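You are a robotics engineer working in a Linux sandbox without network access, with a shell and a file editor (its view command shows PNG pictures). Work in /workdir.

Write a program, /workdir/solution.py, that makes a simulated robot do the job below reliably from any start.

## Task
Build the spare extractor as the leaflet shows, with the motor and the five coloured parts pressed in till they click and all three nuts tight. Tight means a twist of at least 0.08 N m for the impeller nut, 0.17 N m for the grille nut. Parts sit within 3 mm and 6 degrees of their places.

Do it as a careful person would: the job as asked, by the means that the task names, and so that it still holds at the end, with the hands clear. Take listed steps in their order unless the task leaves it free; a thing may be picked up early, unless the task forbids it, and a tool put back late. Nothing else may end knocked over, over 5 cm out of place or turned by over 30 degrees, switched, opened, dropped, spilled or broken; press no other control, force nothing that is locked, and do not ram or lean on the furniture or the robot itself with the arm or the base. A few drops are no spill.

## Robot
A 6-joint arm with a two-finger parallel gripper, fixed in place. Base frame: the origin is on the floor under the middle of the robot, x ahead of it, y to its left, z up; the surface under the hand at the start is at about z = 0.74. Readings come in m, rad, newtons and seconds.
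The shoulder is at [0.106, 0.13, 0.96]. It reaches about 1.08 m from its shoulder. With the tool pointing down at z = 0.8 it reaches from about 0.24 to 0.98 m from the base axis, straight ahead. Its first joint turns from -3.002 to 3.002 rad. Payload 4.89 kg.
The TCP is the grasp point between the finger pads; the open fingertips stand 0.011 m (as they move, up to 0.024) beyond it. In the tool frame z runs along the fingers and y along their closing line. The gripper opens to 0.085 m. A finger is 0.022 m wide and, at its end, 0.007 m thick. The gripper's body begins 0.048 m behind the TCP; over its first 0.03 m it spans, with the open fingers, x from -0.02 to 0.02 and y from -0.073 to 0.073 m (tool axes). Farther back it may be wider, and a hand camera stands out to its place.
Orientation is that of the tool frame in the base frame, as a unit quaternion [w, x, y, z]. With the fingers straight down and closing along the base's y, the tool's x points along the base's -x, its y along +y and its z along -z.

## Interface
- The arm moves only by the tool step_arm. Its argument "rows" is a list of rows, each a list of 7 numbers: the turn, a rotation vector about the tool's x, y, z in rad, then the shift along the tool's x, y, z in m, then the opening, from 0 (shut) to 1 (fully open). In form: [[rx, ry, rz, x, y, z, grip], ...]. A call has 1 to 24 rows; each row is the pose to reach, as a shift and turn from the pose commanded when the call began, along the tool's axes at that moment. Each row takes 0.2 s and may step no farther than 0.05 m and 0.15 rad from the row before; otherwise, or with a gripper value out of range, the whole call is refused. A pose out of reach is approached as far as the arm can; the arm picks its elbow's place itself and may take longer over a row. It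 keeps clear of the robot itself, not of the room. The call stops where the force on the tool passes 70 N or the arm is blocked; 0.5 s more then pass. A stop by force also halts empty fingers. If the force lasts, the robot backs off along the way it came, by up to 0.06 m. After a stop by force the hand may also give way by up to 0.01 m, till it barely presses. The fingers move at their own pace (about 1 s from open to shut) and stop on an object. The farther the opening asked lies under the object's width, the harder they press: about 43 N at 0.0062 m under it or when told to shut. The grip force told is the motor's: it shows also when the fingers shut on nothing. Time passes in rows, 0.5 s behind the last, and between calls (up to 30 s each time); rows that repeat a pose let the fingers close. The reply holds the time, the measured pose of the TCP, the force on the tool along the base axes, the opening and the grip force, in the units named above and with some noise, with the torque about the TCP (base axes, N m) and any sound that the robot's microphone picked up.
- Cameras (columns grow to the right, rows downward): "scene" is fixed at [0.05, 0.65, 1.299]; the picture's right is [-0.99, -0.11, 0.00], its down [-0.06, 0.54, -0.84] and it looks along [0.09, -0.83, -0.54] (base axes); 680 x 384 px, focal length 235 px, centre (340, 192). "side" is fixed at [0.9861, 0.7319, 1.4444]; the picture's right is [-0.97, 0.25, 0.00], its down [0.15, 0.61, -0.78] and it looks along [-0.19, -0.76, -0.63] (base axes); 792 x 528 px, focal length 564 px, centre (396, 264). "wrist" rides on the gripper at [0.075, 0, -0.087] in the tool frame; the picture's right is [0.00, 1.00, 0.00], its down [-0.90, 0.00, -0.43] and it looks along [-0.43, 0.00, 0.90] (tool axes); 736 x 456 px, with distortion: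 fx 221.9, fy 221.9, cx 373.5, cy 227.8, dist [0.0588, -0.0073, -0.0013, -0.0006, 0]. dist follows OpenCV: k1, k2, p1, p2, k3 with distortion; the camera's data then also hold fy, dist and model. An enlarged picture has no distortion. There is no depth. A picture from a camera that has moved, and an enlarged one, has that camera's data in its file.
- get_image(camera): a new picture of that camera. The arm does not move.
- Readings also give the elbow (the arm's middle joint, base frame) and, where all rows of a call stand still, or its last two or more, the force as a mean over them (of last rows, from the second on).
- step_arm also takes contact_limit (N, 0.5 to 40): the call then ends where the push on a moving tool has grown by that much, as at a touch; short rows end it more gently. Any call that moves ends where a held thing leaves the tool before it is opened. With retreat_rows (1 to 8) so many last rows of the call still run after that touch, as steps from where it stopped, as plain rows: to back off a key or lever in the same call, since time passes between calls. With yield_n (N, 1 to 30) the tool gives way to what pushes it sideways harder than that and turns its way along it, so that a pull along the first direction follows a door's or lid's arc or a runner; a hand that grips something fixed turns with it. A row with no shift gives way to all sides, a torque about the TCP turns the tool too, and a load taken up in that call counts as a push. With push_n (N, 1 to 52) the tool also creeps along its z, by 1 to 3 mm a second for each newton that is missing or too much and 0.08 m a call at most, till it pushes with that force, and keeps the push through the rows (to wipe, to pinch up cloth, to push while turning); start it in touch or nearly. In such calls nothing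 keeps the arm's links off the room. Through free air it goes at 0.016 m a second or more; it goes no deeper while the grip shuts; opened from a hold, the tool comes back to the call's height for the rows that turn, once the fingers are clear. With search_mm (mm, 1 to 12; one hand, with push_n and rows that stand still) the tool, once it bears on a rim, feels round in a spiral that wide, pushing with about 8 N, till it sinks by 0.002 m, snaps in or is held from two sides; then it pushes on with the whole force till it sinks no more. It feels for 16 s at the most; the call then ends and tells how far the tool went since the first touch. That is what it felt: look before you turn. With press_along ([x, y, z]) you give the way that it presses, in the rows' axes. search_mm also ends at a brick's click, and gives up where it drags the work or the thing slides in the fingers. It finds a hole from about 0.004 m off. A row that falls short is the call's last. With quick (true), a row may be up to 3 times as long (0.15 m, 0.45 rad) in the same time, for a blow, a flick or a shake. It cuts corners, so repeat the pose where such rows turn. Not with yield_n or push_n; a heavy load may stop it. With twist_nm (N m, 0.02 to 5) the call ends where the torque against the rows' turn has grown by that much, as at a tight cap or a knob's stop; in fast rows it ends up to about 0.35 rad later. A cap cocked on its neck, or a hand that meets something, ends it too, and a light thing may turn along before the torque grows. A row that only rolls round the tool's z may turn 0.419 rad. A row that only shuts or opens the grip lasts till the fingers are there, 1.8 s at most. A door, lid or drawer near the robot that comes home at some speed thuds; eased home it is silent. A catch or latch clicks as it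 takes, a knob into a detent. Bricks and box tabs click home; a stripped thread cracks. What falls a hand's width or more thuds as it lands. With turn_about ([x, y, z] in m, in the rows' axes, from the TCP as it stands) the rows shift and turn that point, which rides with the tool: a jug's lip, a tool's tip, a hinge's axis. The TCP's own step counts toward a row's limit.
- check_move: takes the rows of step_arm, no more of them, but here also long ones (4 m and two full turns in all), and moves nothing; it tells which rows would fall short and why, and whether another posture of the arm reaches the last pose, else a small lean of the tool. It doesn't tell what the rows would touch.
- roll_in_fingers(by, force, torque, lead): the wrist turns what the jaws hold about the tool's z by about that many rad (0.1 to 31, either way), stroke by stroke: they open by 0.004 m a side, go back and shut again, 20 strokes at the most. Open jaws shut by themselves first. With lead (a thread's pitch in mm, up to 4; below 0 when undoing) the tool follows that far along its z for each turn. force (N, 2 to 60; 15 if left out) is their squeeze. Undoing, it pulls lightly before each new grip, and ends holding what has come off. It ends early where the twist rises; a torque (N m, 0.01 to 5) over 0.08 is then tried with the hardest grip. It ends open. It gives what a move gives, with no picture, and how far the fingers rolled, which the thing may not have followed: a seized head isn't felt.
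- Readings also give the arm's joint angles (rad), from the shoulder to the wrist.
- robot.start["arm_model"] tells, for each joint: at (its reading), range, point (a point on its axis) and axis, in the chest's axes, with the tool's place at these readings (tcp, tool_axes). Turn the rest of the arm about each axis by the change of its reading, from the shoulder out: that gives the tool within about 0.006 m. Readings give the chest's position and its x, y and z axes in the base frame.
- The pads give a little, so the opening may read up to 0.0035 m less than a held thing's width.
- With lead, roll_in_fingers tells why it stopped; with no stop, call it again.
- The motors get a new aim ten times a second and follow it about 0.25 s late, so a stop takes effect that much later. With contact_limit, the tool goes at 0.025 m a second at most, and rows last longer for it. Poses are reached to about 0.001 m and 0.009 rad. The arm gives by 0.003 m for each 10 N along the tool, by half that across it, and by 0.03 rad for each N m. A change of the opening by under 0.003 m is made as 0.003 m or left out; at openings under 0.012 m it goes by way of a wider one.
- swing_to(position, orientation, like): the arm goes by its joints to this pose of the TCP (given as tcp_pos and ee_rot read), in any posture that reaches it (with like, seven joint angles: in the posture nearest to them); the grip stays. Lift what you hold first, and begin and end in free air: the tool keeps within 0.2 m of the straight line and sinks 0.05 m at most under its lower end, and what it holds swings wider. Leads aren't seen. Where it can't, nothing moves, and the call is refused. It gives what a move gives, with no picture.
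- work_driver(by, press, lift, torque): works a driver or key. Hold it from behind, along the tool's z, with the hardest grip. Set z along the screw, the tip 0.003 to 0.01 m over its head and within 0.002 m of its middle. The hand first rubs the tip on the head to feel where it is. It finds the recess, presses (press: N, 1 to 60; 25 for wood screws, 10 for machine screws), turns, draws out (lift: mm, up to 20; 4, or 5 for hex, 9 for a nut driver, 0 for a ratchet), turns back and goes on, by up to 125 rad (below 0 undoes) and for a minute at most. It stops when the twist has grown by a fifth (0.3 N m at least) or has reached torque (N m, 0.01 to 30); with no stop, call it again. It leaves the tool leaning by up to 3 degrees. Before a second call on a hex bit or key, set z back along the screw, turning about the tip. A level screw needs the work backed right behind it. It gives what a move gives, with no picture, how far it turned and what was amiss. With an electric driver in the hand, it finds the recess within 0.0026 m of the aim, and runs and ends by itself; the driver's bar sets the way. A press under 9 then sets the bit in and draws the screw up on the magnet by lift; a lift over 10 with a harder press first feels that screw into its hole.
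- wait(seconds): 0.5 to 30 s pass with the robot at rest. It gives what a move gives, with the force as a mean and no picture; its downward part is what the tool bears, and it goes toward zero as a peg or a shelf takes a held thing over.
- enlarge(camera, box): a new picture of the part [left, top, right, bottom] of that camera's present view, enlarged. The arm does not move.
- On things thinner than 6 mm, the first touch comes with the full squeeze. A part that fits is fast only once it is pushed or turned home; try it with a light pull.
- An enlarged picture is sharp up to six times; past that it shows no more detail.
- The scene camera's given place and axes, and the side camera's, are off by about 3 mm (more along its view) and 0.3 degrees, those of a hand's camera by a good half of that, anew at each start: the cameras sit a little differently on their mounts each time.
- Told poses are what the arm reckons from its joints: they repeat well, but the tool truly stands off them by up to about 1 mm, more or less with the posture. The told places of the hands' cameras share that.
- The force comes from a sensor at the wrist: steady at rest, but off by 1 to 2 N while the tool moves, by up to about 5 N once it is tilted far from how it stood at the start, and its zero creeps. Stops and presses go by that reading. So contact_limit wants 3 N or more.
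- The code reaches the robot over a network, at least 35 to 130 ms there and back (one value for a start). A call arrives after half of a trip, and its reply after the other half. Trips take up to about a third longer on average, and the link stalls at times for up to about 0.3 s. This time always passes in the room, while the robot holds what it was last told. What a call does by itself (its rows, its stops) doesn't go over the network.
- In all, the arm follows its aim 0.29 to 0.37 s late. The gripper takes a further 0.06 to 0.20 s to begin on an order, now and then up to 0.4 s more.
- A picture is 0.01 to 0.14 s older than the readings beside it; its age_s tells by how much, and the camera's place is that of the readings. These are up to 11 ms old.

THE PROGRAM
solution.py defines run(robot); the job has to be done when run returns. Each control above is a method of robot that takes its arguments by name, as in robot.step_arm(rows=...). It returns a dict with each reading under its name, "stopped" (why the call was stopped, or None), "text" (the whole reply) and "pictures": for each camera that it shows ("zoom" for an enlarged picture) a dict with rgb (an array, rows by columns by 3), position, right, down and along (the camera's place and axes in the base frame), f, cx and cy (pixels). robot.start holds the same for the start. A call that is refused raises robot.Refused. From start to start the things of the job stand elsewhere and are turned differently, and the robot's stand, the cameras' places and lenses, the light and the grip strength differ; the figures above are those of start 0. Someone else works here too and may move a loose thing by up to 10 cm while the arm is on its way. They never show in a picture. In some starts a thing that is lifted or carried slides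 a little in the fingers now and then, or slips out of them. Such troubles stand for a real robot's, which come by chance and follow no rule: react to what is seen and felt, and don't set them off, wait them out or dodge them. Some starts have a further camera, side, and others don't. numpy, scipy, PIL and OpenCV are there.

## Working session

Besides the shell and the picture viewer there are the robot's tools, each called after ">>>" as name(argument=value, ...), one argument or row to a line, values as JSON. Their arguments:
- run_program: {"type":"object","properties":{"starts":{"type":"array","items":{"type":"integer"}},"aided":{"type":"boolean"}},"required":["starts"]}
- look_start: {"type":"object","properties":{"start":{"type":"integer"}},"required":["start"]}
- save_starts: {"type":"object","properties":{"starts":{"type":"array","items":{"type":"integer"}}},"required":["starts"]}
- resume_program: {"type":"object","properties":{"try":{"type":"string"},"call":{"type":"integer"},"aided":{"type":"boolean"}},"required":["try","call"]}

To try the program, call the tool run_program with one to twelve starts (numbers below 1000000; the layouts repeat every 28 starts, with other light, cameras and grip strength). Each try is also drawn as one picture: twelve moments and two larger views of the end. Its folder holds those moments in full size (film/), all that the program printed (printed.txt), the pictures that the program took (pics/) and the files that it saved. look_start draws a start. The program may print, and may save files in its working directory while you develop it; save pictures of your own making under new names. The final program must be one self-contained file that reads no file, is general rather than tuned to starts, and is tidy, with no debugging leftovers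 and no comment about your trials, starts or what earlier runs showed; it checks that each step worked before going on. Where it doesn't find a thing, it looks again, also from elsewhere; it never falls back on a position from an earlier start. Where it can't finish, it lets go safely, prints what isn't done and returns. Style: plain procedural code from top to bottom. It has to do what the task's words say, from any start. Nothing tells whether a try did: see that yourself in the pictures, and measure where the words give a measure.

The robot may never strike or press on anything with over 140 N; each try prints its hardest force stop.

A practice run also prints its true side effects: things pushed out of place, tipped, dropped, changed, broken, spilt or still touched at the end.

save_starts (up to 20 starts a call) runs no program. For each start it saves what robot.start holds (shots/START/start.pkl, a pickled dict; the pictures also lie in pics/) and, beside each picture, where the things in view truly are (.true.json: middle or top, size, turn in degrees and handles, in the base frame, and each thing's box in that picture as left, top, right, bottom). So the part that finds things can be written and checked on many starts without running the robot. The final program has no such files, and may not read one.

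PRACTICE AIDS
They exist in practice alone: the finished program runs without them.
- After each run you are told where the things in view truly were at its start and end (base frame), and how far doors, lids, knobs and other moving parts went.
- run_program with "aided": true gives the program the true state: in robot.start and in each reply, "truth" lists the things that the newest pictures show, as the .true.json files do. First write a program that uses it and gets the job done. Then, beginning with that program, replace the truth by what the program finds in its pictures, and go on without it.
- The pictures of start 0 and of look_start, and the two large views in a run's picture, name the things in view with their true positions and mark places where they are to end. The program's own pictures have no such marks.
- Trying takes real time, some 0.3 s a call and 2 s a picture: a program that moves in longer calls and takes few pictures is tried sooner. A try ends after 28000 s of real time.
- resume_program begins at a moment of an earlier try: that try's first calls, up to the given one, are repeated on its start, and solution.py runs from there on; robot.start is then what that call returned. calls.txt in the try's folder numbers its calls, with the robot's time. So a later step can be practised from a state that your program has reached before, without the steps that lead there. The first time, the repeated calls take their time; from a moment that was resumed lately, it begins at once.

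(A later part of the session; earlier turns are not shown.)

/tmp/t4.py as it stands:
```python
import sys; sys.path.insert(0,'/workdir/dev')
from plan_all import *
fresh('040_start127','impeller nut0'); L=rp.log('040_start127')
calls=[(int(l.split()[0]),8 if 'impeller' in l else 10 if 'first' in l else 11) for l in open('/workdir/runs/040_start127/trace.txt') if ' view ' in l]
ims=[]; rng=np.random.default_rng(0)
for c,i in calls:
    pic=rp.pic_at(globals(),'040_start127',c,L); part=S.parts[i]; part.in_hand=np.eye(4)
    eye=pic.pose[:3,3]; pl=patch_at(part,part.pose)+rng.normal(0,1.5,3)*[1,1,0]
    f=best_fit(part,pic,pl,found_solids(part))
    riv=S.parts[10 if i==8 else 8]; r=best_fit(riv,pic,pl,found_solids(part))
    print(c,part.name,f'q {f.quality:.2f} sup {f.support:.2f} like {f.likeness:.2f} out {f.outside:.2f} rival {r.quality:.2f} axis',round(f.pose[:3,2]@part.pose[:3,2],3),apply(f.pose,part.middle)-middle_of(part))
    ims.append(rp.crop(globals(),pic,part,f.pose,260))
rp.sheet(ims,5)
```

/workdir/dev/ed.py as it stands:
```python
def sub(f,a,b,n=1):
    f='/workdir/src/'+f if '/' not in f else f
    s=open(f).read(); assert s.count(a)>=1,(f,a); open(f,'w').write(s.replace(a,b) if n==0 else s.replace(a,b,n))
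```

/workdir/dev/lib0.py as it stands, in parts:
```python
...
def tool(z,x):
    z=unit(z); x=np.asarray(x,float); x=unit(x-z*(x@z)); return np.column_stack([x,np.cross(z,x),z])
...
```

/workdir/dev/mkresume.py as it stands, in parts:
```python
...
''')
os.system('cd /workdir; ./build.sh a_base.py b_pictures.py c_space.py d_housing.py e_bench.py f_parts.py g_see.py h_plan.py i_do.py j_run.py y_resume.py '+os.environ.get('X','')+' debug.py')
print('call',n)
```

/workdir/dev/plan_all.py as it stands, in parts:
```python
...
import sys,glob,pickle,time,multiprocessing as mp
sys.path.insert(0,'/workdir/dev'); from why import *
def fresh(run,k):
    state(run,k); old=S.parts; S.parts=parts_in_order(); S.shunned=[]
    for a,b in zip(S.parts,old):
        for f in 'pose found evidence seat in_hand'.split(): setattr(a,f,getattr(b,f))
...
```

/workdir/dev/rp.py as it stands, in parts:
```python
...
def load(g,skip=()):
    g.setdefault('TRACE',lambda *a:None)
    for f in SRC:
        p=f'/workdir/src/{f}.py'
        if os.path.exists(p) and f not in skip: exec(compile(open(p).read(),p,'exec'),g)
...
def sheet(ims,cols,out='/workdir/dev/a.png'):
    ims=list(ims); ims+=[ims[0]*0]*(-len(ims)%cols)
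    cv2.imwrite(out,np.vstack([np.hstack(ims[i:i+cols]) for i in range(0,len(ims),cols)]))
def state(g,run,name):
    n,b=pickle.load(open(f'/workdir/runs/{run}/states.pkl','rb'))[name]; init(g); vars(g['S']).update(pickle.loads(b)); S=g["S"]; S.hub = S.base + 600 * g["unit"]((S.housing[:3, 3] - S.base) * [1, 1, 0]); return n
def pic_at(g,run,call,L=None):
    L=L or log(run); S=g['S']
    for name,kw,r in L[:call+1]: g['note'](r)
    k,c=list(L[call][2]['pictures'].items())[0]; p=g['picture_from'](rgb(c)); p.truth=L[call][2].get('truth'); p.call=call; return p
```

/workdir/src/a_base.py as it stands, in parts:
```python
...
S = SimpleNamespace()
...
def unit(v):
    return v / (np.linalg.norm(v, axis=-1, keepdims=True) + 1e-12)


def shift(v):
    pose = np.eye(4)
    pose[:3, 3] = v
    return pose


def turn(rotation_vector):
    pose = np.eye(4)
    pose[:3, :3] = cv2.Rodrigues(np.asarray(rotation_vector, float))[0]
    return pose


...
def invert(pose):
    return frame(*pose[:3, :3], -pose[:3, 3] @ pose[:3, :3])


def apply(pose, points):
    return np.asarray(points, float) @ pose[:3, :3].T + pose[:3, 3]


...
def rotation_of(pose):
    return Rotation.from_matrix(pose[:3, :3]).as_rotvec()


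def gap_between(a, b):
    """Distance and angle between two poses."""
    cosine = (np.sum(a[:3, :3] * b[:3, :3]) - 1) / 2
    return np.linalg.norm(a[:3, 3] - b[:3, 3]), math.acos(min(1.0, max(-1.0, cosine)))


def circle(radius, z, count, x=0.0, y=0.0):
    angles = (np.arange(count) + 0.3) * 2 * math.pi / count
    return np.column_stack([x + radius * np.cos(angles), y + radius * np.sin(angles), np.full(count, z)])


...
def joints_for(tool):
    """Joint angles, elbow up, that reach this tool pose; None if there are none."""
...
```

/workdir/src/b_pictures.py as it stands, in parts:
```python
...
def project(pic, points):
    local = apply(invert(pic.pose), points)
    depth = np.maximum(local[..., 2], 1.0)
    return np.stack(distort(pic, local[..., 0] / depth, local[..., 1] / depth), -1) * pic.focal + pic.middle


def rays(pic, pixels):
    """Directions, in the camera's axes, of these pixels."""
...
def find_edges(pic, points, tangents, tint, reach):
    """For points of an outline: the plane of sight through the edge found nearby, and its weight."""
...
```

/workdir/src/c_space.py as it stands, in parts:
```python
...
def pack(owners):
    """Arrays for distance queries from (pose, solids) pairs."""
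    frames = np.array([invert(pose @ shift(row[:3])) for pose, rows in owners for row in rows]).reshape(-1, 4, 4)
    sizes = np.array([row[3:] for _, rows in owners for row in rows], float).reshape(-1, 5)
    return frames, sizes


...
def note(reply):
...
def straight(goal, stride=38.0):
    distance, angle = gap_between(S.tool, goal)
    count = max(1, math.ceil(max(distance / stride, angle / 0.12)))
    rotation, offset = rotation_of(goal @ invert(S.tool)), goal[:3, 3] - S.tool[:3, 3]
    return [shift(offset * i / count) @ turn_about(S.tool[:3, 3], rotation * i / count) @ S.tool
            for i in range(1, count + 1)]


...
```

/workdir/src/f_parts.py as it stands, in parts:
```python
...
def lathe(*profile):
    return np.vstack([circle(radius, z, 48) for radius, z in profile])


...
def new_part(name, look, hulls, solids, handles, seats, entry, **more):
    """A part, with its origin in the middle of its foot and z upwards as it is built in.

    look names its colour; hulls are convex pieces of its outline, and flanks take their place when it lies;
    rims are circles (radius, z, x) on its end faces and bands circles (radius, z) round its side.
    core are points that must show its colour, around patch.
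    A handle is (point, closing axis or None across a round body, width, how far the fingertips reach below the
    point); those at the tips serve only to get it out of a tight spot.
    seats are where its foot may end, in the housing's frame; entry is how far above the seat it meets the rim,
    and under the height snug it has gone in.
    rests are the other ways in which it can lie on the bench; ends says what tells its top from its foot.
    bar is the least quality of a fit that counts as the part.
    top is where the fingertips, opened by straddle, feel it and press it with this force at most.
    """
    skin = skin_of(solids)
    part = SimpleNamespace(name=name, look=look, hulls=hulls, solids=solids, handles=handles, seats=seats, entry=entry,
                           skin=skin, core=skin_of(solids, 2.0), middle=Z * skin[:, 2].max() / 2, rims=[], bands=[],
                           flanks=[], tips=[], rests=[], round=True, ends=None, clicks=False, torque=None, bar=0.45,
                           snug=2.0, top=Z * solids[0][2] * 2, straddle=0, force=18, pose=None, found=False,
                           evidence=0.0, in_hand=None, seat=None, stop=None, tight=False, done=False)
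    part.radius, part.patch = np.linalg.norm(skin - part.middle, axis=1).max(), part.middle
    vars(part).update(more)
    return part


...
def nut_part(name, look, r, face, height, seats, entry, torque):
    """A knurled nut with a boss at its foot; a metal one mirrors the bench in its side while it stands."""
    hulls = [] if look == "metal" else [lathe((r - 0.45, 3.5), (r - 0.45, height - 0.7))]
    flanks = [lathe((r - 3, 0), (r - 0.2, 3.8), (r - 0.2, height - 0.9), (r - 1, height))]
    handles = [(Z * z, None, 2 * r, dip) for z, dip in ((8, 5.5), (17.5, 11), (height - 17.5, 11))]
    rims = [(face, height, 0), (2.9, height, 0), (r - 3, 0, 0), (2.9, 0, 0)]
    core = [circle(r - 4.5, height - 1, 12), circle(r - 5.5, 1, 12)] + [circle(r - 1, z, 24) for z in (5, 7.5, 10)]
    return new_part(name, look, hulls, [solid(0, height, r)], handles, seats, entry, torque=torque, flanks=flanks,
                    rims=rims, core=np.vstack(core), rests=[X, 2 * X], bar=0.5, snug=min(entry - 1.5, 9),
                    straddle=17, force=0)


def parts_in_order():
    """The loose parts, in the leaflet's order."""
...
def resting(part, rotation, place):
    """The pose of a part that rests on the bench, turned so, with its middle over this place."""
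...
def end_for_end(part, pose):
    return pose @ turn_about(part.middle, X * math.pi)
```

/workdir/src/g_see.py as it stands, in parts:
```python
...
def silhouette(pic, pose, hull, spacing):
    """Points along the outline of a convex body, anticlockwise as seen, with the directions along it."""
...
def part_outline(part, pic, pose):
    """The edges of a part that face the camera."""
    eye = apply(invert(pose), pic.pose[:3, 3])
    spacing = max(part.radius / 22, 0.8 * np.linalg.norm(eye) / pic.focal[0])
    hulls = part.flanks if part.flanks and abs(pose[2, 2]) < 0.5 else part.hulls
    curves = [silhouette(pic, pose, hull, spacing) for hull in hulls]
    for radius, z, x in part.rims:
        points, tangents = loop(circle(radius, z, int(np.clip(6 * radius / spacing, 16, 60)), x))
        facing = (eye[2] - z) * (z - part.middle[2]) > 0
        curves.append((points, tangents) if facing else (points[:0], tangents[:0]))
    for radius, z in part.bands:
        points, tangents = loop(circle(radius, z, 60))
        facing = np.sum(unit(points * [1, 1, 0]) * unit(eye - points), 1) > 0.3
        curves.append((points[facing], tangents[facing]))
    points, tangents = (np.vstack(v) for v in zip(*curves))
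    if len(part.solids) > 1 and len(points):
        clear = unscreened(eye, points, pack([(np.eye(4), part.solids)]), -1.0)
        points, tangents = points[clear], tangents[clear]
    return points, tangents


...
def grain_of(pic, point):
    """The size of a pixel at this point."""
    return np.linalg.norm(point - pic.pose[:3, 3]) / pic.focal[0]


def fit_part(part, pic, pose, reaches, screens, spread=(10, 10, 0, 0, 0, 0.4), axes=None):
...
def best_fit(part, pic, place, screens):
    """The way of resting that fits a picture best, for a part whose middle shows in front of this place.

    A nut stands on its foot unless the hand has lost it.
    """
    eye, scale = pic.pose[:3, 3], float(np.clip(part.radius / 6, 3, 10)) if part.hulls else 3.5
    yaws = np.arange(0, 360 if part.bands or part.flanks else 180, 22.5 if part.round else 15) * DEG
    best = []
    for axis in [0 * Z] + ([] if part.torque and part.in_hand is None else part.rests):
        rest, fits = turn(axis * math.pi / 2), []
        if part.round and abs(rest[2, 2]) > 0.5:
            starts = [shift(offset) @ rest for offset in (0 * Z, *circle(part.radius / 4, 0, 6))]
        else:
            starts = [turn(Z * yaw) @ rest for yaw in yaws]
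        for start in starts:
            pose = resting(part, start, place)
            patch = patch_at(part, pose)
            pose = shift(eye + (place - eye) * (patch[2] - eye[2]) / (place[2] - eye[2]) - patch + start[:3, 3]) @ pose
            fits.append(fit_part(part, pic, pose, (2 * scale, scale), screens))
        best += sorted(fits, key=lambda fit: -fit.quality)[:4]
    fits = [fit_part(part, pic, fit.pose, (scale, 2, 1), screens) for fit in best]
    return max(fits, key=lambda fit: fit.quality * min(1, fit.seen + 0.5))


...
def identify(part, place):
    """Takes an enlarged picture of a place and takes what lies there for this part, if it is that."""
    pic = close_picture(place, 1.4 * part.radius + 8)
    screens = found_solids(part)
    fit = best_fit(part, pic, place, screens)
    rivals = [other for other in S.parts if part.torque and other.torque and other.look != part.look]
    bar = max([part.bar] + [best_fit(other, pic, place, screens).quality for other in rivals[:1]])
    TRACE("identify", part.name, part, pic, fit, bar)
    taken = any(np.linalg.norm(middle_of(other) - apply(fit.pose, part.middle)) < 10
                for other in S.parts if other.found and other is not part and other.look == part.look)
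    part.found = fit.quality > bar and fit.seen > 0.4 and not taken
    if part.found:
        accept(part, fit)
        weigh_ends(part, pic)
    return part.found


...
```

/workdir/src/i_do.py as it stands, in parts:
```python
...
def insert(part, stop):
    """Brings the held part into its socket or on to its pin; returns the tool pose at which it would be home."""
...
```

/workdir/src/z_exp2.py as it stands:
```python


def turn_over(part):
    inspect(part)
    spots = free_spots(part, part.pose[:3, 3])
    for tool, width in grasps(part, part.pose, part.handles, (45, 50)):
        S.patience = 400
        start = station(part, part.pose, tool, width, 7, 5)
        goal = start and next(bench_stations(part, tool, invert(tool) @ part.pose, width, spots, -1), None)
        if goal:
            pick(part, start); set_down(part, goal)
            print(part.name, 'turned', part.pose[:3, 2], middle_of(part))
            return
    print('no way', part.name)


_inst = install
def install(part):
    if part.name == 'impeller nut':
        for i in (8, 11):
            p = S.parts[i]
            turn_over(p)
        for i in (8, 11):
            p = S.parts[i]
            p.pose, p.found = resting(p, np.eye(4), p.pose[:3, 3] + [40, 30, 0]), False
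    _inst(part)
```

```bash
cd /workdir; cat src/c_space.py
```

```text
# ---------------------------------------------------------------- free space

def pack(owners):
    """Arrays for distance queries from (pose, solids) pairs."""
    frames = np.array([invert(pose @ shift(row[:3])) for pose, rows in owners for row in rows]).reshape(-1, 4, 4)
    sizes = np.array([row[3:] for _, rows in owners for row in rows], float).reshape(-1, 5)
    return frames, sizes


def obstacles(*ignored, more=()):
    """Everything known to stand on the bench."""
    parts = [part for part in S.parts if part.pose is not None and not any(part is p for p in (*ignored, S.held))]
    return pack([*S.fixtures, *more, *((part.pose, part.solids) for part in parts)])


def distances(points, solids):
    """Signed distance from each point to the nearest solid."""
    frames, sizes = solids
    if not len(frames):
        return np.full(len(points), 1000.0)
    x, y, z = (frames[:, :3, :3] @ points.T + frames[:, :3, 3:]).transpose(1, 0, 2)
    half_x, half_y, half_z, radius, bore = sizes.T[:, :, None]
    dx, dy, dz = abs(x) - half_x, abs(y) - half_y, abs(z) - half_z
    flat = np.sqrt(np.maximum(dx, 0) ** 2 + np.maximum(dy, 0) ** 2) + np.minimum(np.maximum(dx, dy), 0) - radius
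    flat = np.maximum(flat, np.where(bore > 0, bore, -1000) - np.sqrt(x * x + y * y))
    outside = np.sqrt(np.maximum(flat, 0) ** 2 + np.maximum(dz, 0) ** 2)
    return (outside + np.minimum(np.maximum(flat, dz), 0)).min(0)


def inside(polygon, points):
    """How far points lie inside a convex polygon, seen from above."""
    sides = unit(np.roll(polygon, -1, 0) - polygon)
    inward = sides[:, ::-1] * [-1, 1]
    return (points[..., :2] @ inward.T - np.sum(polygon * inward, 1)).min(-1)


def clearances(joints, width, solids, load=None):
    """Least gap of the robot, and of a load given in the tool frame, to the solids and walls, and to the bench."""
    points, radii, tool = robot_spheres(joints, width)
    if load is not None:
        points, radii = np.vstack([points, apply(tool, load)]), np.r_[radii, np.zeros(len(load))]
    post = np.linalg.norm(points[:, :2] - S.base[:2] - POST_OFFSET, axis=1) - POST_RADIUS
    gap = np.min(np.minimum(distances(points, solids), post) - radii)
    if S.room is not None:
        gap = min(gap, np.min(inside(S.room, points) - radii))
    return gap, np.min(points[:, 2] - radii) - S.bench


def room_at(tool, width, solids, load=None, floor=1.2):
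    """Least gap at a tool pose; negative if it is out of reach or too near the bench."""
    joints = joints_for(tool)
    if joints is None:
        return -1.0
    gap, height = clearances(joints, width, solids, load)
    return gap if height >= floor else -1.0


def unscreened(eye, points, solids, margin=0.0):
    """Which points have no solid between them and the eye."""
    sight = unit(eye - points)
    steps = np.r_[2:14:3.0, 15:110:7.0]
    steps = steps[steps < np.linalg.norm(eye - points[0]) - 20]
    probes = points[:, None] + steps[:, None] * sight[:, None]
    return distances(probes.reshape(-1, 3), solids).reshape(len(points), -1).min(1) > margin


def in_sight(pic, points, solids):
    """Which points neither the hand nor a solid hides in this picture."""
    eye, hand = pic.pose[:3, 3], hand_spheres(pic.width)
    hand = hand[hand[:, 2] > -80]
    centres, sight = apply(pic.tool, hand[:, :3]) - eye, unit(points - eye)
    along = sight @ centres.T
    miss = np.sqrt(np.maximum(np.sum(centres ** 2, 1) - along ** 2, 0))
    nearer = along < np.linalg.norm(points - eye, axis=1)[:, None] - 2
    return ~np.any(nearer & (miss < 1.2 * hand[:, 3] + 0.3), 1) & unscreened(eye, points, solids)


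# ---------------------------------------------------------------- moving

def note(reply):
    if "tcp_pos" in reply:
        w, x, y, z = reply["ee_rot"]
        S.tool = frame(*Rotation.from_quat([x, y, z, w]).as_matrix().T, np.array(reply["tcp_pos"]) * 1000)
        S.joints = np.delete(reply["joint angles"], 2)
        S.width, S.force = reply["gripper_width"] * 1000, np.array(reply["ft_force"])
        S.clicked |= any(word in reply["text"].partition("heard")[2] for word in ("snap", "click"))
    return reply


def send(path, **options):
    """Moves the tool through these poses; returns why it was stopped, if it was."""
    for first in range(0, len(path), 24):
        steps = [invert(S.tool) @ pose for pose in path[first:first + 24]]
        rows = [[float(v) for v in (*rotation_of(step), *step[:3, 3] / 1000, S.opening / OPEN)] for step in steps]
        reply = note(S.robot.step_arm(rows=rows, **options))
        amiss = re.search("out of reach|leant on something", reply["text"])
        if reply["stopped"] or amiss:
            return reply["stopped"] or amiss.group()
    return None


def straight(goal, stride=38.0):
    distance, angle = gap_between(S.tool, goal)
    count = max(1, math.ceil(max(distance / stride, angle / 0.12)))
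    rotation, offset = rotation_of(goal @ invert(S.tool)), goal[:3, 3] - S.tool[:3, 3]
    return [shift(offset * i / count) @ turn_about(S.tool[:3, 3], rotation * i / count) @ S.tool
            for i in range(1, count + 1)]


def follow(path, **options):
    """Moves through free air and comes to rest."""
    stopped = send(path + path[-1:] * 2, **options)
    if stopped:
        raise Trouble(f"the arm was stopped: {stopped}")


def settle(goal, point=(0, 0, 0)):
    """Takes out what a point that rides with the tool has missed its goal by."""
    if gap_between(S.tool, goal)[1] > 0.011:
        follow(straight(goal))
    for _ in range(3):
        miss = apply(goal, point) - apply(S.tool, point)
        if np.linalg.norm(miss * [1, 1, 0.4]) < 0.4:
            break
        follow(straight(shift(miss) @ S.tool))


def set_opening(width):
    S.opening = float(np.clip(width, 0, OPEN))
    return send([S.tool])


def joint_path(start, end, stride, angle):
    """Joint angles on the way between two postures, so close that the tool steps no farther than given."""
    coarse = [arm_frames(joints)[-1] for joints in np.linspace(start, end, 7)]
    count = max(max(d / stride, a / angle) for d, a in map(gap_between, coarse, coarse[1:]))
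    return list(np.linspace(start, end, math.ceil(6.3 * count + 1e-6) + 1)[1:])


def raised(tool, height):
    """Joint angles of this pose lifted to a height, and drawn towards the robot as far as that needs."""
    inward = unit((S.base - tool[:3, 3]) * [1, 1, 0])
    for back in range(0, 400, 15):
        joints = joints_for(shift(Z * max(0, height - tool[2, 3]) + inward * back) @ tool)
        if joints is not None:
            return joints
    return None


def level_way(start, end):
    """Postures between two others that keep the tool on the direct arc round the robot."""
    ends = [arm_frames(joints)[-1][:3, 3] - S.base for joints in (start, end)]
    postures = []
    for share in np.linspace(0, 1, math.ceil(abs(end - start).max() / 0.4) + 1)[1:-1]:
        joints, place = start + share * (end - start), ends[0] + share * (ends[1] - ends[0])
        place[:2] = unit(place[:2]) * np.interp(share, (0, 1), [np.linalg.norm(point[:2]) for point in ends])
        level = joints_for(frame(*arm_frames(joints)[-1][:3, :3].T, S.base + place))
        postures.append(level if level is not None and abs(level - joints).max() < 0.7 else joints)
    return postures


def route_is_clear(route, width, solids, load, margin):
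    """Whether a route keeps this margin from everything, or at least grows it away from its ends."""
    ends = [(arm_frames(joints)[-1][:3, 3], min(clearances(joints, width, solids, load)))
            for joints in (route[0], route[-1])]
    for start, end in zip(route, route[1:]):
        for joints in joint_path(start, end, 12, 0.1):
            place = arm_frames(joints)[-1][:3, 3]
            needed = min([margin] + [gap - 0.7 + (margin - 4) / 100 * np.linalg.norm(place - point)
                                     for point, gap in ends])
            if min(clearances(joints, width, solids, load)) < needed:
                return False
    return True


def routes(goal):
    """Ways to a pose, each with the margin that it should keep: low and direct ones first, then detours."""
    lowest, target = min(S.tool[2, 3], goal[2, 3]), joints_for(goal)
    rises = (0, 20, 40, 60, 85, 115, 150, 200, 270, 350)
    for margin, detour, rise in itertools.product((14, 5), (0, 0.15, 0.5), rises):
        leave, arrive = ([raised(shift(share * (S.hub - end[:3, 3]) * [1, 1, 0]) @ end, lowest + rise)
                          for share in sorted({0, detour})] for end in (S.tool, goal))
        if all(joints is not None for joints in (*leave, *arrive, target)):
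            for between in (level_way(leave[-1], arrive[-1]), []):
                yield [S.joints, *leave, *between, *arrive[::-1], target], margin


def try_travel(goal, width=None):
    """Goes to a pose if there is a clear route; an empty hand takes the given opening on the way."""
    solids, load = obstacles(), None if S.held is None else apply(S.held.in_hand, S.held.skin)
    widths = {round(S.width), round(S.width if width is None else width)}
    for route, margin in routes(goal):
        if all(route_is_clear(route, w, solids, load, margin) for w in widths):
            S.opening = S.opening if width is None else width
            path = [arm_frames(joints)[-1] for start, end in zip(route, route[1:])
                    for joints in joint_path(start, end, 36, 0.115)]
            follow(path or [goal])
            return True
    return False


def travel(goal, width=None):
    if not try_travel(goal, width):
        raise Trouble("no clear way was found")


def rise_over_bench(height, width=None):
    joints = raised(S.tool, S.bench + height)
    if joints is None:
        raise Trouble("the hand could not be raised")
    travel(arm_frames(joints)[-1], width)


def pointing_down(azimuth):
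    """Tool axes with the fingers straight down and the camera on the side of this azimuth."""
    side = heading(azimuth)
    return frame(side, np.cross(-Z, side), -Z, np.zeros(3))


def view_pose(target, distance, directions=(-Z,), spins=range(-165, 166, 30), slack=90.0):
    """The best free pose whose camera sees a point, as nearly as possible along one of the directions."""
    out = unit((target - S.base) * [1, 1, 0])
    options = []
    for spin, lean, aside, farther in itertools.product(spins, (0, 12, 25, 38, 50), (0, 15, 30), (0, 40, 90)):
        tool = turn(np.cross(out, Z) * lean * DEG) @ pointing_down(math.atan2(-out[1], -out[0]) + spin * DEG)
        sight = tool[:3, :3] @ [-math.sin(aside * DEG), 0, math.cos(aside * DEG)]
        tool[:3, 3] = target - sight * (distance + farther) - tool[:3, :3] @ S.mount[:3, 3]
        joints = joints_for(tool)
        off = min(math.acos(np.clip(sight @ direction, -1, 1)) for direction in directions) / DEG
        if joints is not None and off <= slack:
            effort = 3 * abs(joints - S.joints).sum()
            options.append((off + 0.2 * lean - 0.2 * aside + 0.3 * farther + effort, tool))
    solids, fixed = obstacles(), pack(S.fixtures)
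    around = target + np.vstack([circle(10, 5, 4), 5 * Z])
    needed = min(5, unscreened(target + 300 * Z, around, fixed).sum())
    for _, tool in sorted(options, key=lambda option: option[0]):
        if (unscreened((tool @ S.mount)[:3, 3], around, fixed).sum() >= needed
                and room_at(tool, OPEN, solids, floor=35) >= 20):
            return tool
    return None


def go_and_view(target, distance, **options):
    pose = view_pose(target, distance, **options)
    return pose is not None and try_travel(pose, OPEN)


def touch_down(goal, force=4, stride=1.0):
    """Creeps towards a pose; returns whether something was met on the way."""
    stopped = send(straight(goal, stride), contact_limit=force)
    if stopped and "as much as was asked" not in stopped:
        raise Trouble(f"the arm was stopped: {stopped}")
    return bool(stopped)
```

```bash
cd /workdir; python - <<'E'
import pickle,glob,numpy as np
np.set_printoptions(precision=2,suppress=True,linewidth=200)
L=pickle.load(open('runs/043_start127/log.pkl','rb'))
for i in range(482,494): print(i,L[i][0],L[i][2]['joint angles'][-1], L[i][2]['stopped'])
print(L[486][2]['text'][:700])
print(L[0][2]['arm_model']['range'])
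rows=[]
for d in sorted(glob.glob('runs/03[78]*')+glob.glob('runs/04[123]*')):
    try: L=pickle.load(open(d+'/log.pkl','rb'))
    except Exception: continue
    last=None
    for i,(n,kw,r) in enumerate(L):
        if n=='roll_in_fingers': rows.append((kw['by'],last,r['joint angles'][-1]))
        if 'joint angles' in r: last=r['joint angles'][-1]
R=np.array(rows); print(len(R)); F=R[R[:,0]>0]
print('before',np.percentile(F[:,1],[0,5,50,95,100]),'after',np.percentile(F[:,2],[0,5,50,95,100]),'delta',np.percentile(F[:,2]-F[:,1],[0,5,25,50,75,95,100]))
print(R[R[:,0]<0])
E
```

```text
482 step_arm 0.658 None
483 step_arm 0.658 None
484 roll_in_fingers -2.662 it has come off its thread and is still held
485 step_arm -2.662 None
486 step_arm -3.063 None
487 step_arm -3.063 None
488 step_arm -3.063 None
489 step_arm -3.063 None
490 step_arm -3.061 None
491 step_arm -3.061 None
492 step_arm -3.06 None
493 step_arm -3.06 None
time_s: 5129.8
tcp_pos: [0.7315, 0.0012, 0.8641]
ee_rot: [0.004, 0.991, -0.137, -0.002]
ft_force: [1.4, -2.3, -1.8]
ft_torque: [-0.25, 0.09, -0.01]
gripper_width: 0.026
finger_force: 22.4
joint angles: [-0.195, 0.569, 0.0, 1.571, 2.138, 1.58, -3.063]
elbow: [0.2861, -0.0382, 1.3177]
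out of reach, approached as far as the arm can: row 4 (row 4: joint 6 at its end (1 is at the shoulder); short by 0.002 m and 0.07 rad)
joints allow a turn about the tool's z of: [6.109, 0.0]
chest position: [0.0, -0.0002, 0.9601]
chest axes: [[1.0, 0.0, 0.0], [0.0, 1.0, 0.0001], [0.0, -0.0001, 1.0]]
[[-2.96706, 2.96706], [-1.65806, 1.95477], [0.0, 0.0], [0.03491, 2.86234], [-1.15192, 4.76475], [-2.96706, 2.96706], [-3.05433, 3.05433]]
363
before [-0.24 -0.19 -0.03  0.17  0.66] after [-0.6  -0.22  2.56  2.71  2.73] delta [-0.52 -0.17  0.08  2.44  2.62  2.8   2.97]
[[-25.    -0.1   -2.72]
 [-25.     0.08  -2.72]
 [-25.     0.36  -2.62]
 [-25.    -0.24  -2.69]
 [-25.     0.66  -2.66]]
```

```bash
cd /workdir; cat > /tmp/e.py <<'E'
import sys; sys.path.insert(0,'/workdir/dev')
from ed import sub
sub('c_space.py','''def straight(goal, stride=38.0):
    distance, angle = gap_between(S.tool, goal)
    count = max(1, math.ceil(max(distance / stride, angle / 0.12)))
    rotation, offset = rotation_of(goal @ invert(S.tool)), goal[:3, 3] - S.tool[:3, 3]
''','''def straight(goal, stride=38.0):
    """Poses on the direct way to a goal; a large roll goes round the way that the wrist's joint allows."""
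    rotation, offset, joints = rotation_of(goal @ invert(S.tool)), goal[:3, 3] - S.tool[:3, 3], joints_for(goal)
    if joints is not None and (joints[5] - S.joints[5]) * (rotation @ S.tool[:3, 2]) < -1:
        rotation = rotation - 2 * math.pi * unit(rotation)
    count = max(1, math.ceil(max(np.linalg.norm(offset) / stride, np.linalg.norm(rotation) / 0.12)))
''')
E
python /tmp/e.py; cat > /tmp/t7.py <<'E'
import sys; sys.path.insert(0,'/workdir/dev')
from plan_all import *
fresh('040_start127','impeller nut0')
# straight(): wrong-way roll
L=rp.log('043_start127'); note(L[483][2]); goal=shift(Z*13)@S.tool; note(L[485][2])
print([round(joints_for(p)[5],2) for p in straight(goal,4)][::4])
cases=[('043_start127',c,8,p) for c,p in ((47,(540,360)),(51,(540,360)),(54,(540,360)))]
ims=[]
def case(run,c,i,place,L):
    pic=rp.pic_at(globals(),run,c,L); part=S.parts[i]; part.in_hand=np.eye(4)
    if place is None:
        d=rays(pic,np.array([pic.rgb.shape[1]/2,pic.rgb.shape[0]/2])) @ pic.pose[:3,:3].T; e=pic.pose[:3,3]; place=e+d*(S.bench+8-e[2])/d[2]
    out=[]
    for rest in (np.eye(4),turn(X*math.pi)):
        fits=[fit_part(part,pic,shift(o)@resting(part,rest,place),(7,3.5,3.5,2,1),pack([])) for o in (0*Z,*circle(4,0,6))]
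        f=max(fits,key=lambda f:f.quality); out.append(f)
        pts,tan=part_outline(part,pic,f.pose); P=apply(f.pose,pts)
        planes,w,ps=find_edges(pic,P,tan@f.pose[:3,:3].T,None,1)
        e=np.sum(planes*apply(invert(pic.pose),P),1); sc=max(.2,.6*ps); s=w*np.exp(-.5*(e/(1.5*sc))**2)
        size=300; px=project(pic,P); cc=project(pic,apply(f.pose,part.middle)); h=1.2*part.radius/grain_of(pic,f.pose[:3,3]); k=size/(2*h)
        M=np.array([[k,0,size/2-k*cc[0]],[0,k,size/2-k*cc[1]]]); im=cv2.warpAffine(pic.rgb,M,(size,size))[...,::-1]
        im=(255*(im/255).clip(0,1)**.6).astype(np.uint8).copy()
        for p,ss,ww in zip(px@M[:,:2].T+M[:,2],s,w): cv2.circle(im,(int(round(p[0])),int(round(p[1]))),1,(0,255,0) if ss>.6 else (255,0,0) if ww<.5 else (0,0,255),-1)
        ims.append(im)
    print(run,c,part.name,'upright %.2f upside-down %.2f'%(out[0].quality,out[1].quality))
if __name__=='__main__':
    for c in (47,51,148,227): case('043_start127',c,8,None,L)
    L2=rp.log('042_start127')
    case('042_start127',35,8,None,L2); case('042_start127',106,10,None,L2)
    rp.sheet(ims,4)
E
python /tmp/t7.py
```

```text
[-2.54, -2.07, -1.59, -1.12, -0.65, -0.17, 0.3]
043_start127 47 impeller nut upright 0.70 upside-down 0.81
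043_start127 51 impeller nut upright 0.84 upside-down 0.80
043_start127 148 impeller nut upright 0.85 upside-down 0.78
043_start127 227 impeller nut upright 0.85 upside-down 0.78
042_start127 35 impeller nut upright 0.80 upside-down 0.57
042_start127 106 first grille nut upright 0.98 upside-down 0.31
```

View /workdir/dev/a.png

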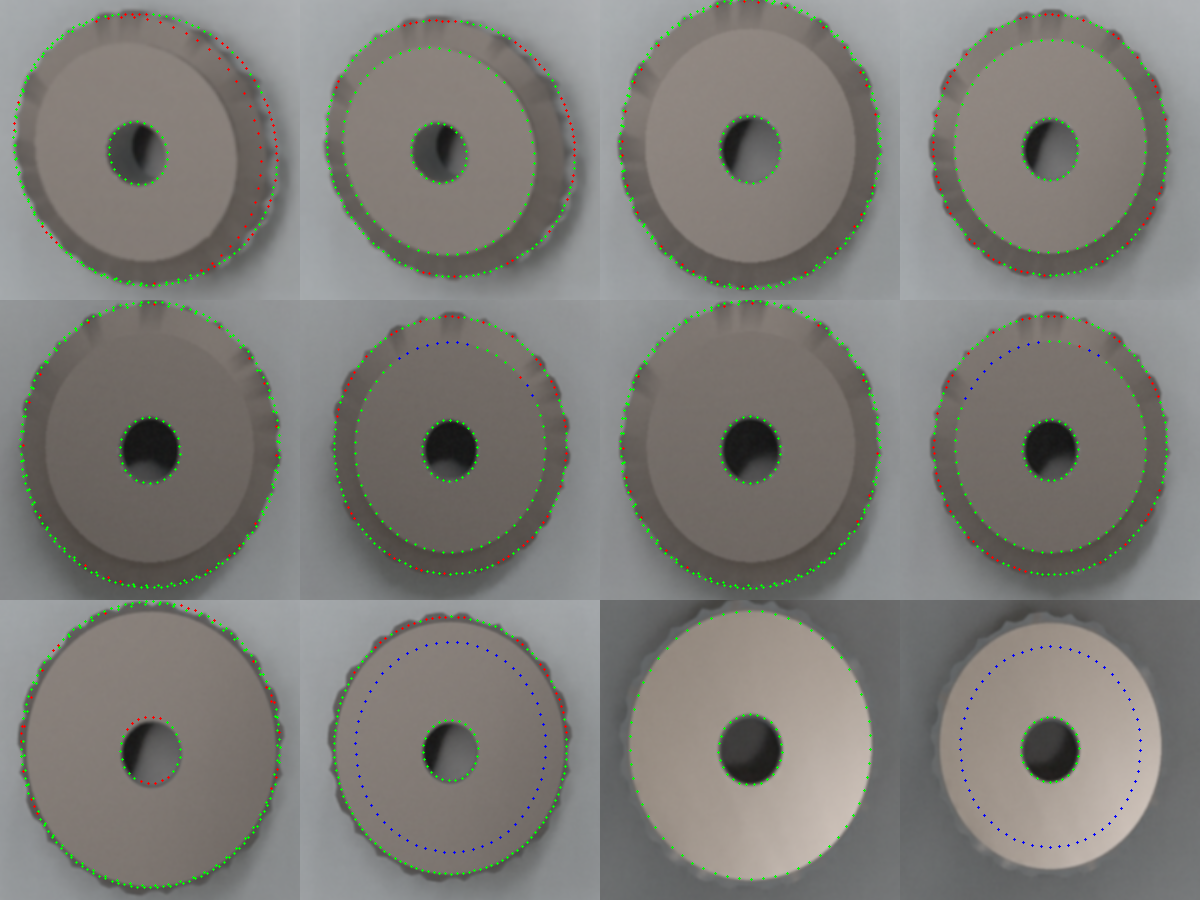

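```bash
cd /workdir; cat > /tmp/e.py <<'E'
import sys; sys.path.insert(0,'/workdir/dev')
from ed import sub
sub('f_parts.py','''hulls are convex pieces of its outline, and flanks take their place when it lies;''','''hulls are convex pieces of its outline, and fallen those when it lies (0) or stands on its head (-1);''')
sub('f_parts.py','''    look names its colour; hulls are convex pieces of its outline, and fallen those when it lies (0) or stands on its head (-1);
    rims are circles (radius, z, x) on its end faces and bands circles (radius, z) round its side.
    core are points that must show its colour, around patch.
''','''    look names its colour, and core are points that must show it, around patch.
    hulls are convex pieces of its outline; fallen holds others for when it lies (0) or stands on its head (-1).
    rims are circles (radius, z, x) on its end faces and bands circles (radius, z) round its side.
''')
sub('f_parts.py','flanks=[], tips','fallen={}, tips')
sub('f_parts.py','''    flanks = [lathe((r - 3, 0), (r - 0.2, 3.8), (r - 0.2, height - 0.9), (r - 1, height))]
''','''    fallen = {0: [lathe((r - 3, 0), (r - 0.2, 3.8), (r - 0.2, height - 0.9), (r - 1, height))], -1: []}
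''')
sub('f_parts.py','flanks=flanks','fallen=fallen')
sub('g_see.py','''    hulls = part.flanks if part.flanks and abs(pose[2, 2]) < 0.5 else part.hulls
    curves = [silhouette(pic, pose, hull, spacing) for hull in hulls]
''','''    curves = [silhouette(pic, pose, hull, spacing) for hull in part.fallen.get(round(pose[2, 2]), part.hulls)]
''')
sub('g_see.py','part.bands or part.flanks','part.bands or part.fallen')
sub('g_see.py','''    A nut stands on its foot unless the hand has lost it.
''','''    A nut stands on its foot unless the hand has lost it; where the rim of its boss shows on top, that decides.
''')
sub('g_see.py','''    return max(fits, key=lambda fit: fit.quality * min(1, fit.seen + 0.5))
''','''    return max(fits, key=lambda fit: fit.quality * min(1, fit.seen + 0.5) * (1.3 if fit.pose[2, 2] < -0.5 else 1))
''')
sub('g_see.py','''    rivals = [other for other in S.parts if part.torque and other.torque and other.look != part.look]
''','''    rivals = [other for other in S.parts if part.torque and other.torque and other.look != part.look and not other.seat]
''')
E
python /tmp/e.py; grep -n flanks src/*.py | grep -v y_resume; python /tmp/t7.py; python /tmp/t4.py;  X=z_exp2.py python dev/mkresume.py 040_start127 'impeller nut0' 4
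```

```text
[-2.54, -2.07, -1.59, -1.12, -0.65, -0.17, 0.3]
043_start127 47 impeller nut upright 0.70 upside-down 0.99
043_start127 51 impeller nut upright 0.84 upside-down 0.62
043_start127 148 impeller nut upright 0.85 upside-down 0.84
043_start127 227 impeller nut upright 0.85 upside-down 0.83
042_start127 35 impeller nut upright 0.80 upside-down 0.31
042_start127 106 first grille nut upright 0.98 upside-down 0.31
27 impeller nut q 0.91 sup 0.91 like 1.00 out 0.00 rival 0.21 axis 1.0 [0.69 1.11 0.  ]
30 impeller nut q 0.91 sup 0.91 like 1.00 out 0.00 rival 0.19 axis 1.0 [0.62 0.75 0.  ]
33 impeller nut q 0.96 sup 0.96 like 1.00 out 0.00 rival 0.23 axis 1.0 [ 0.64  0.91 -0.  ]
37 impeller nut q 0.91 sup 0.91 like 1.00 out 0.00 rival 0.34 axis 1.0 [0.49 1.25 0.  ]
40 impeller nut q 0.87 sup 0.87 like 1.00 out 0.00 rival 0.28 axis 1.0 [0.32 1.03 0.  ]
46 first grille nut q 0.90 sup 0.98 like 1.00 out 0.12 rival 0.04 axis 1.0 [-0.14  0.33  0.  ]
49 first grille nut q 0.99 sup 0.99 like 1.00 out 0.01 rival 0.06 axis 1.0 [-0.2   0.09  0.  ]
52 first grille nut q 0.99 sup 0.99 like 1.00 out 0.00 rival 0.05 axis 1.0 [-0.06  0.15  0.  ]
55 first grille nut q 0.98 sup 0.99 like 1.00 out 0.01 rival 0.05 axis 1.0 [-0.26  0.18  0.  ]
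58 first grille nut q 0.99 sup 0.99 like 1.00 out 0.01 rival 0.06 axis 1.0 [-0.09 -0.08  0.  ]
85 second grille nut q 0.67 sup 0.78 like 1.00 out 0.20 rival 0.09 axis 1.0 [ 0.41  0.77 -0.04]
88 second grille nut q 0.61 sup 0.71 like 1.00 out 0.19 rival 0.14 axis 1.0 [ 0.3   0.66 -0.04]
91 second grille nut q 0.89 sup 0.89 like 1.00 out 0.00 rival 0.01 axis 1.0 [ 0.34  1.01 -0.04]
95 second grille nut q 0.75 sup 0.90 like 1.00 out 0.24 rival 0.21 axis 1.0 [ 0.11  0.9  -0.04]
100 second grille nut q 0.73 sup 0.86 like 1.00 out 0.22 rival 0.23 axis 1.0 [ 0.38  0.68 -0.04]
2009 /workdir/solution.py
call 100
```

```bash
cd /workdir; cat > /tmp/e.py <<'E'
import sys; sys.path.insert(0,'/workdir/dev')
from ed import sub
sub('g_see.py','''    best = []
    for axis in [0 * Z] + ([] if part.torque and part.in_hand is None else part.rests):
''','''    best, untouched_nut = [], part.torque and part.in_hand is None
    for axis in [0 * Z] + ([] if untouched_nut else part.rests):
''')
sub('g_see.py','''    return max(fits, key=lambda fit: fit.quality * min(1, fit.seen + 0.5) * (1.3''','''    if part.torque and not untouched_nut:
        fits += [fit_part(part, pic, end_for_end(part, fit.pose), (1.5, 1), screens) for fit in fits]
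    return max(fits, key=lambda fit: fit.quality * min(1, fit.seen + 0.5) * (1.3''')
E
python /tmp/e.py; cat > /tmp/t8.py <<'E'
import sys; sys.path.insert(0,'/workdir/dev')
from plan_all import *
fresh('040_start127','impeller nut0')
def case(run,c,i,L):
    pic=rp.pic_at(globals(),run,c,L); part=S.parts[i]; part.in_hand=np.eye(4)
    d=rays(pic,np.array([pic.rgb.shape[1]/2,pic.rgb.shape[0]/2])) @ pic.pose[:3,:3].T; e=pic.pose[:3,3]; place=e+d*(S.bench+8-e[2])/d[2]
    f=best_fit(part,pic,place,pack([])); return '%s %d q %.2f up %d'%(part.name,c,f.quality,round(f.pose[2,2]))
L=rp.log('043_start127')
for c in (47,51,148,227,315,409): print('upside-down:',case('043_start127',c,8,L))
for d in sorted(glob.glob('/workdir/runs/038*'))[:12]:
    run=os.path.basename(d); L=rp.log(run); g=globals(); rp.state(g,run,'impeller nut0'); S.parts=parts_in_order()
    out=[]
    for l in open(d+'/trace.txt'):
        if ' identify ' in l and ' nut q' in l and float(l.split(' q ')[1][:4])>.6: out.append(case(run,int(l.split()[0]),8 if 'impeller' in l else 10,L).split(' nut ')[1].split(' ',1)[1])
    print(run,out)
E
sed -i 's/^from plan_all import \*/from plan_all import *\nimport glob,os/' /tmp/t8.py; python /tmp/t8.py; python /tmp/t4.py | cut -c1-100;  X=z_exp2.py python dev/mkresume.py 040_start127 'impeller nut0' 4
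```

```text
upside-down: impeller nut 47 q 0.99 up -1
upside-down: impeller nut 51 q 0.97 up -1
upside-down: impeller nut 148 q 0.86 up -1
upside-down: impeller nut 227 q 0.83 up -1
upside-down: impeller nut 315 q 0.83 up -1
upside-down: impeller nut 409 q 0.86 up -1
038_start117 ['q 0.93 up 1', 'q 0.81 up 1', 'q 0.75 up 1', 'q 0.89 up 1', 'q 0.88 up 1']
038_start119 ['q 0.95 up 1', 'q 0.74 up 1', 'q 0.98 up 1', 'q 0.74 up 1', 'q 0.99 up 1', 'q 0.97 up 1']
038_start121 ['q 0.79 up 1', 'q 0.98 up 1', 'q 0.95 up 1', 'q 0.73 up 1', 'q 0.87 up 1', 'q 0.99 up 1', 'q 0.94 up 1']
038_start122 ['q 0.82 up 1', 'q 0.70 up 1', 'q 0.94 up 1', 'q 0.79 up 1', 'q 0.99 up 1', 'q 0.87 up 1']
038_start123 ['q 0.84 up 1', 'q 0.83 up 1', 'q 0.71 up 1', 'q 0.95 up 1', 'q 0.82 up 1', 'q 0.85 up 1', 'q 0.90 up 1', 'q 0.89 up 1']
038_start125 ['q 0.81 up 1', 'q 0.96 up 1', 'q 0.82 up 1', 'q 0.79 up 1', 'q 0.95 up 1', 'q 0.92 up 1']
038_start126 ['q 0.81 up 1', 'q 0.94 up 1', 'q 0.93 up 1', 'q 0.78 up 1', 'q 0.94 up 1', 'q 0.95 up 1']
038_start127 ['q 0.73 up 1', 'q 0.92 up 1', 'q 0.91 up 1', 'q 0.79 up 1', 'q 0.99 up 1', 'q 0.89 up 1']
038_start128 ['q 0.81 up 1', 'q 0.92 up 1', 'q 0.98 up 1', 'q 0.79 up 1', 'q 0.89 up 1', 'q 0.92 up 1']
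038_start129 ['q 0.91 up 1', 'q 0.94 up 1', 'q 0.76 up 1', 'q 0.76 up 1', 'q 0.93 up 1', 'q 0.90 up 1', 'q 0.97 up 1', 'q 0.88 up 1', 'q 0.88 up 1', 'q 0.89 up 1']
038_start130 ['q 0.97 up 1', 'q 0.80 up 1', 'q 0.79 up 1', 'q 0.73 up 1', 'q 0.96 up 1', 'q 0.89 up 1', 'q 0.87 up 1']
038_start132 ['q 0.80 up 1', 'q 0.45 up 1', 'q 0.61 up 1', 'q 0.80 up 1', 'q 0.94 up 1', 'q 0.79 up 1', 'q 0.97 up 1']
27 impeller nut q 0.91 sup 0.91 like 1.00 out 0.00 rival 0.21 axis 1.0 [0.69 1.11 0.  ]
30 impeller nut q 0.91 sup 0.91 like 1.00 out 0.00 rival 0.19 axis 1.0 [0.62 0.75 0.  ]
33 impeller nut q 0.96 sup 0.96 like 1.00 out 0.00 rival 0.23 axis 1.0 [ 0.64  0.91 -0.  ]
37 impeller nut q 0.91 sup 0.91 like 1.00 out 0.00 rival 0.34 axis 1.0 [0.49 1.25 0.  ]
40 impeller nut q 0.87 sup 0.87 like 1.00 out 0.00 rival 0.28 axis 1.0 [0.32 1.03 0.  ]
46 first grille nut q 0.90 sup 0.98 like 1.00 out 0.12 rival 0.04 axis 1.0 [-0.14  0.33  0.  ]
49 first grille nut q 0.99 sup 0.99 like 1.00 out 0.01 rival 0.06 axis 1.0 [-0.2   0.09  0.  ]
52 first grille nut q 0.99 sup 0.99 like 1.00 out 0.00 rival 0.05 axis 1.0 [-0.06  0.15  0.  ]
55 first grille nut q 0.98 sup 0.99 like 1.00 out 0.01 rival 0.05 axis 1.0 [-0.26  0.18  0.  ]
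58 first grille nut q 0.99 sup 0.99 like 1.00 out 0.01 rival 0.06 axis 1.0 [-0.09 -0.08  0.  ]
85 second grille nut q 0.67 sup 0.78 like 1.00 out 0.20 rival 0.09 axis 1.0 [ 0.41  0.77 -0.04]
88 second grille nut q 0.61 sup 0.71 like 1.00 out 0.19 rival 0.14 axis 1.0 [ 0.3   0.66 -0.04]
91 second grille nut q 0.89 sup 0.89 like 1.00 out 0.00 rival 0.01 axis 1.0 [ 0.34  1.01 -0.04]
95 second grille nut q 0.75 sup 0.90 like 1.00 out 0.24 rival 0.21 axis 1.0 [ 0.1   0.9  -0.04]
100 second grille nut q 0.73 sup 0.86 like 1.00 out 0.22 rival 0.24 axis 1.0 [ 0.38  0.68 -0.04]
2011 /workdir/solution.py
call 100
```

>>> resume_program(
  try="040_start127",
  call=709,
  aided=true,
)

```text
start 127: the program ran to its end; ended at 2257 s after 299 calls; force stops 0; side effects: none; picture: runs/044_start127/film.png
truly, at the start (base frame, m): inlet ring middle [0.718, -0.446, 0.754], turned 118.0 degrees; fan impeller middle [0.87, -0.175, 0.752], turned 89.0 degrees; fan grille middle [0.717, 0.249, 0.766], turned -106.0 degrees; timer module middle [0.856, -0.048, 0.751], turned 175.0 degrees; humidity sensor middle [0.711, -0.165, 0.749], turned -58.0 degrees; terminal block middle [0.596, -0.387, 0.748], turned -111.0 degrees; motor capacitor middle [0.604, 0.083, 0.75], turned -37.0 degrees; pilot lamp middle [0.524, 0.159, 0.747], turned 120.0 degrees; fan motor middle [0.716, -0.267, 0.76], turned -24.0 degrees; impeller nut middle [0.516, 0.081, 0.746], turned 86.0 degrees; grille nut middle [0.553, -0.157, 0.747], turned 99.0 degrees; grille nut middle [0.604, 0.004, 0.747], turned 134.0 degrees
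truly, at the end (base frame, m): inlet ring middle [0.73, 0.0, 0.813], turned 155.0 degrees; fan impeller middle [0.73, 0.002, 0.819], turned 92.0 degrees; fan grille middle [0.731, 0.0, 0.825], turned -90.0 degrees; timer module middle [0.66, 0.066, 0.813], turned 90.0 degrees; humidity sensor middle [0.66, -0.068, 0.813], turned -90.0 degrees; terminal block middle [0.802, 0.064, 0.813], turned 90.0 degrees; motor capacitor middle [0.798, -0.068, 0.813], turned 111.0 degrees; pilot lamp middle [0.655, 0.0, 0.813], turned 126.0 degrees; fan motor middle [0.73, 0.0, 0.8], turned 90.0 degrees; impeller nut middle [0.73, 0.0, 0.838], turned -48.0 degrees; grille nut middle [0.73, -0.076, 0.839], turned -151.0 degrees; grille nut middle [0.73, 0.076, 0.839], turned 132.0 degrees; extractor fan leaflet middle [1.063, -0.035, 0.873], turned -94.0 degrees
impeller nut turned [-0. -0. -1.] [539.8  359.38 746.52]
second grille nut turned [ 0.  0. -1.] [ 560.22 -180.03  747.02]
done
calls 300 pictures 53 robot time 2257.4 cpu 30
```

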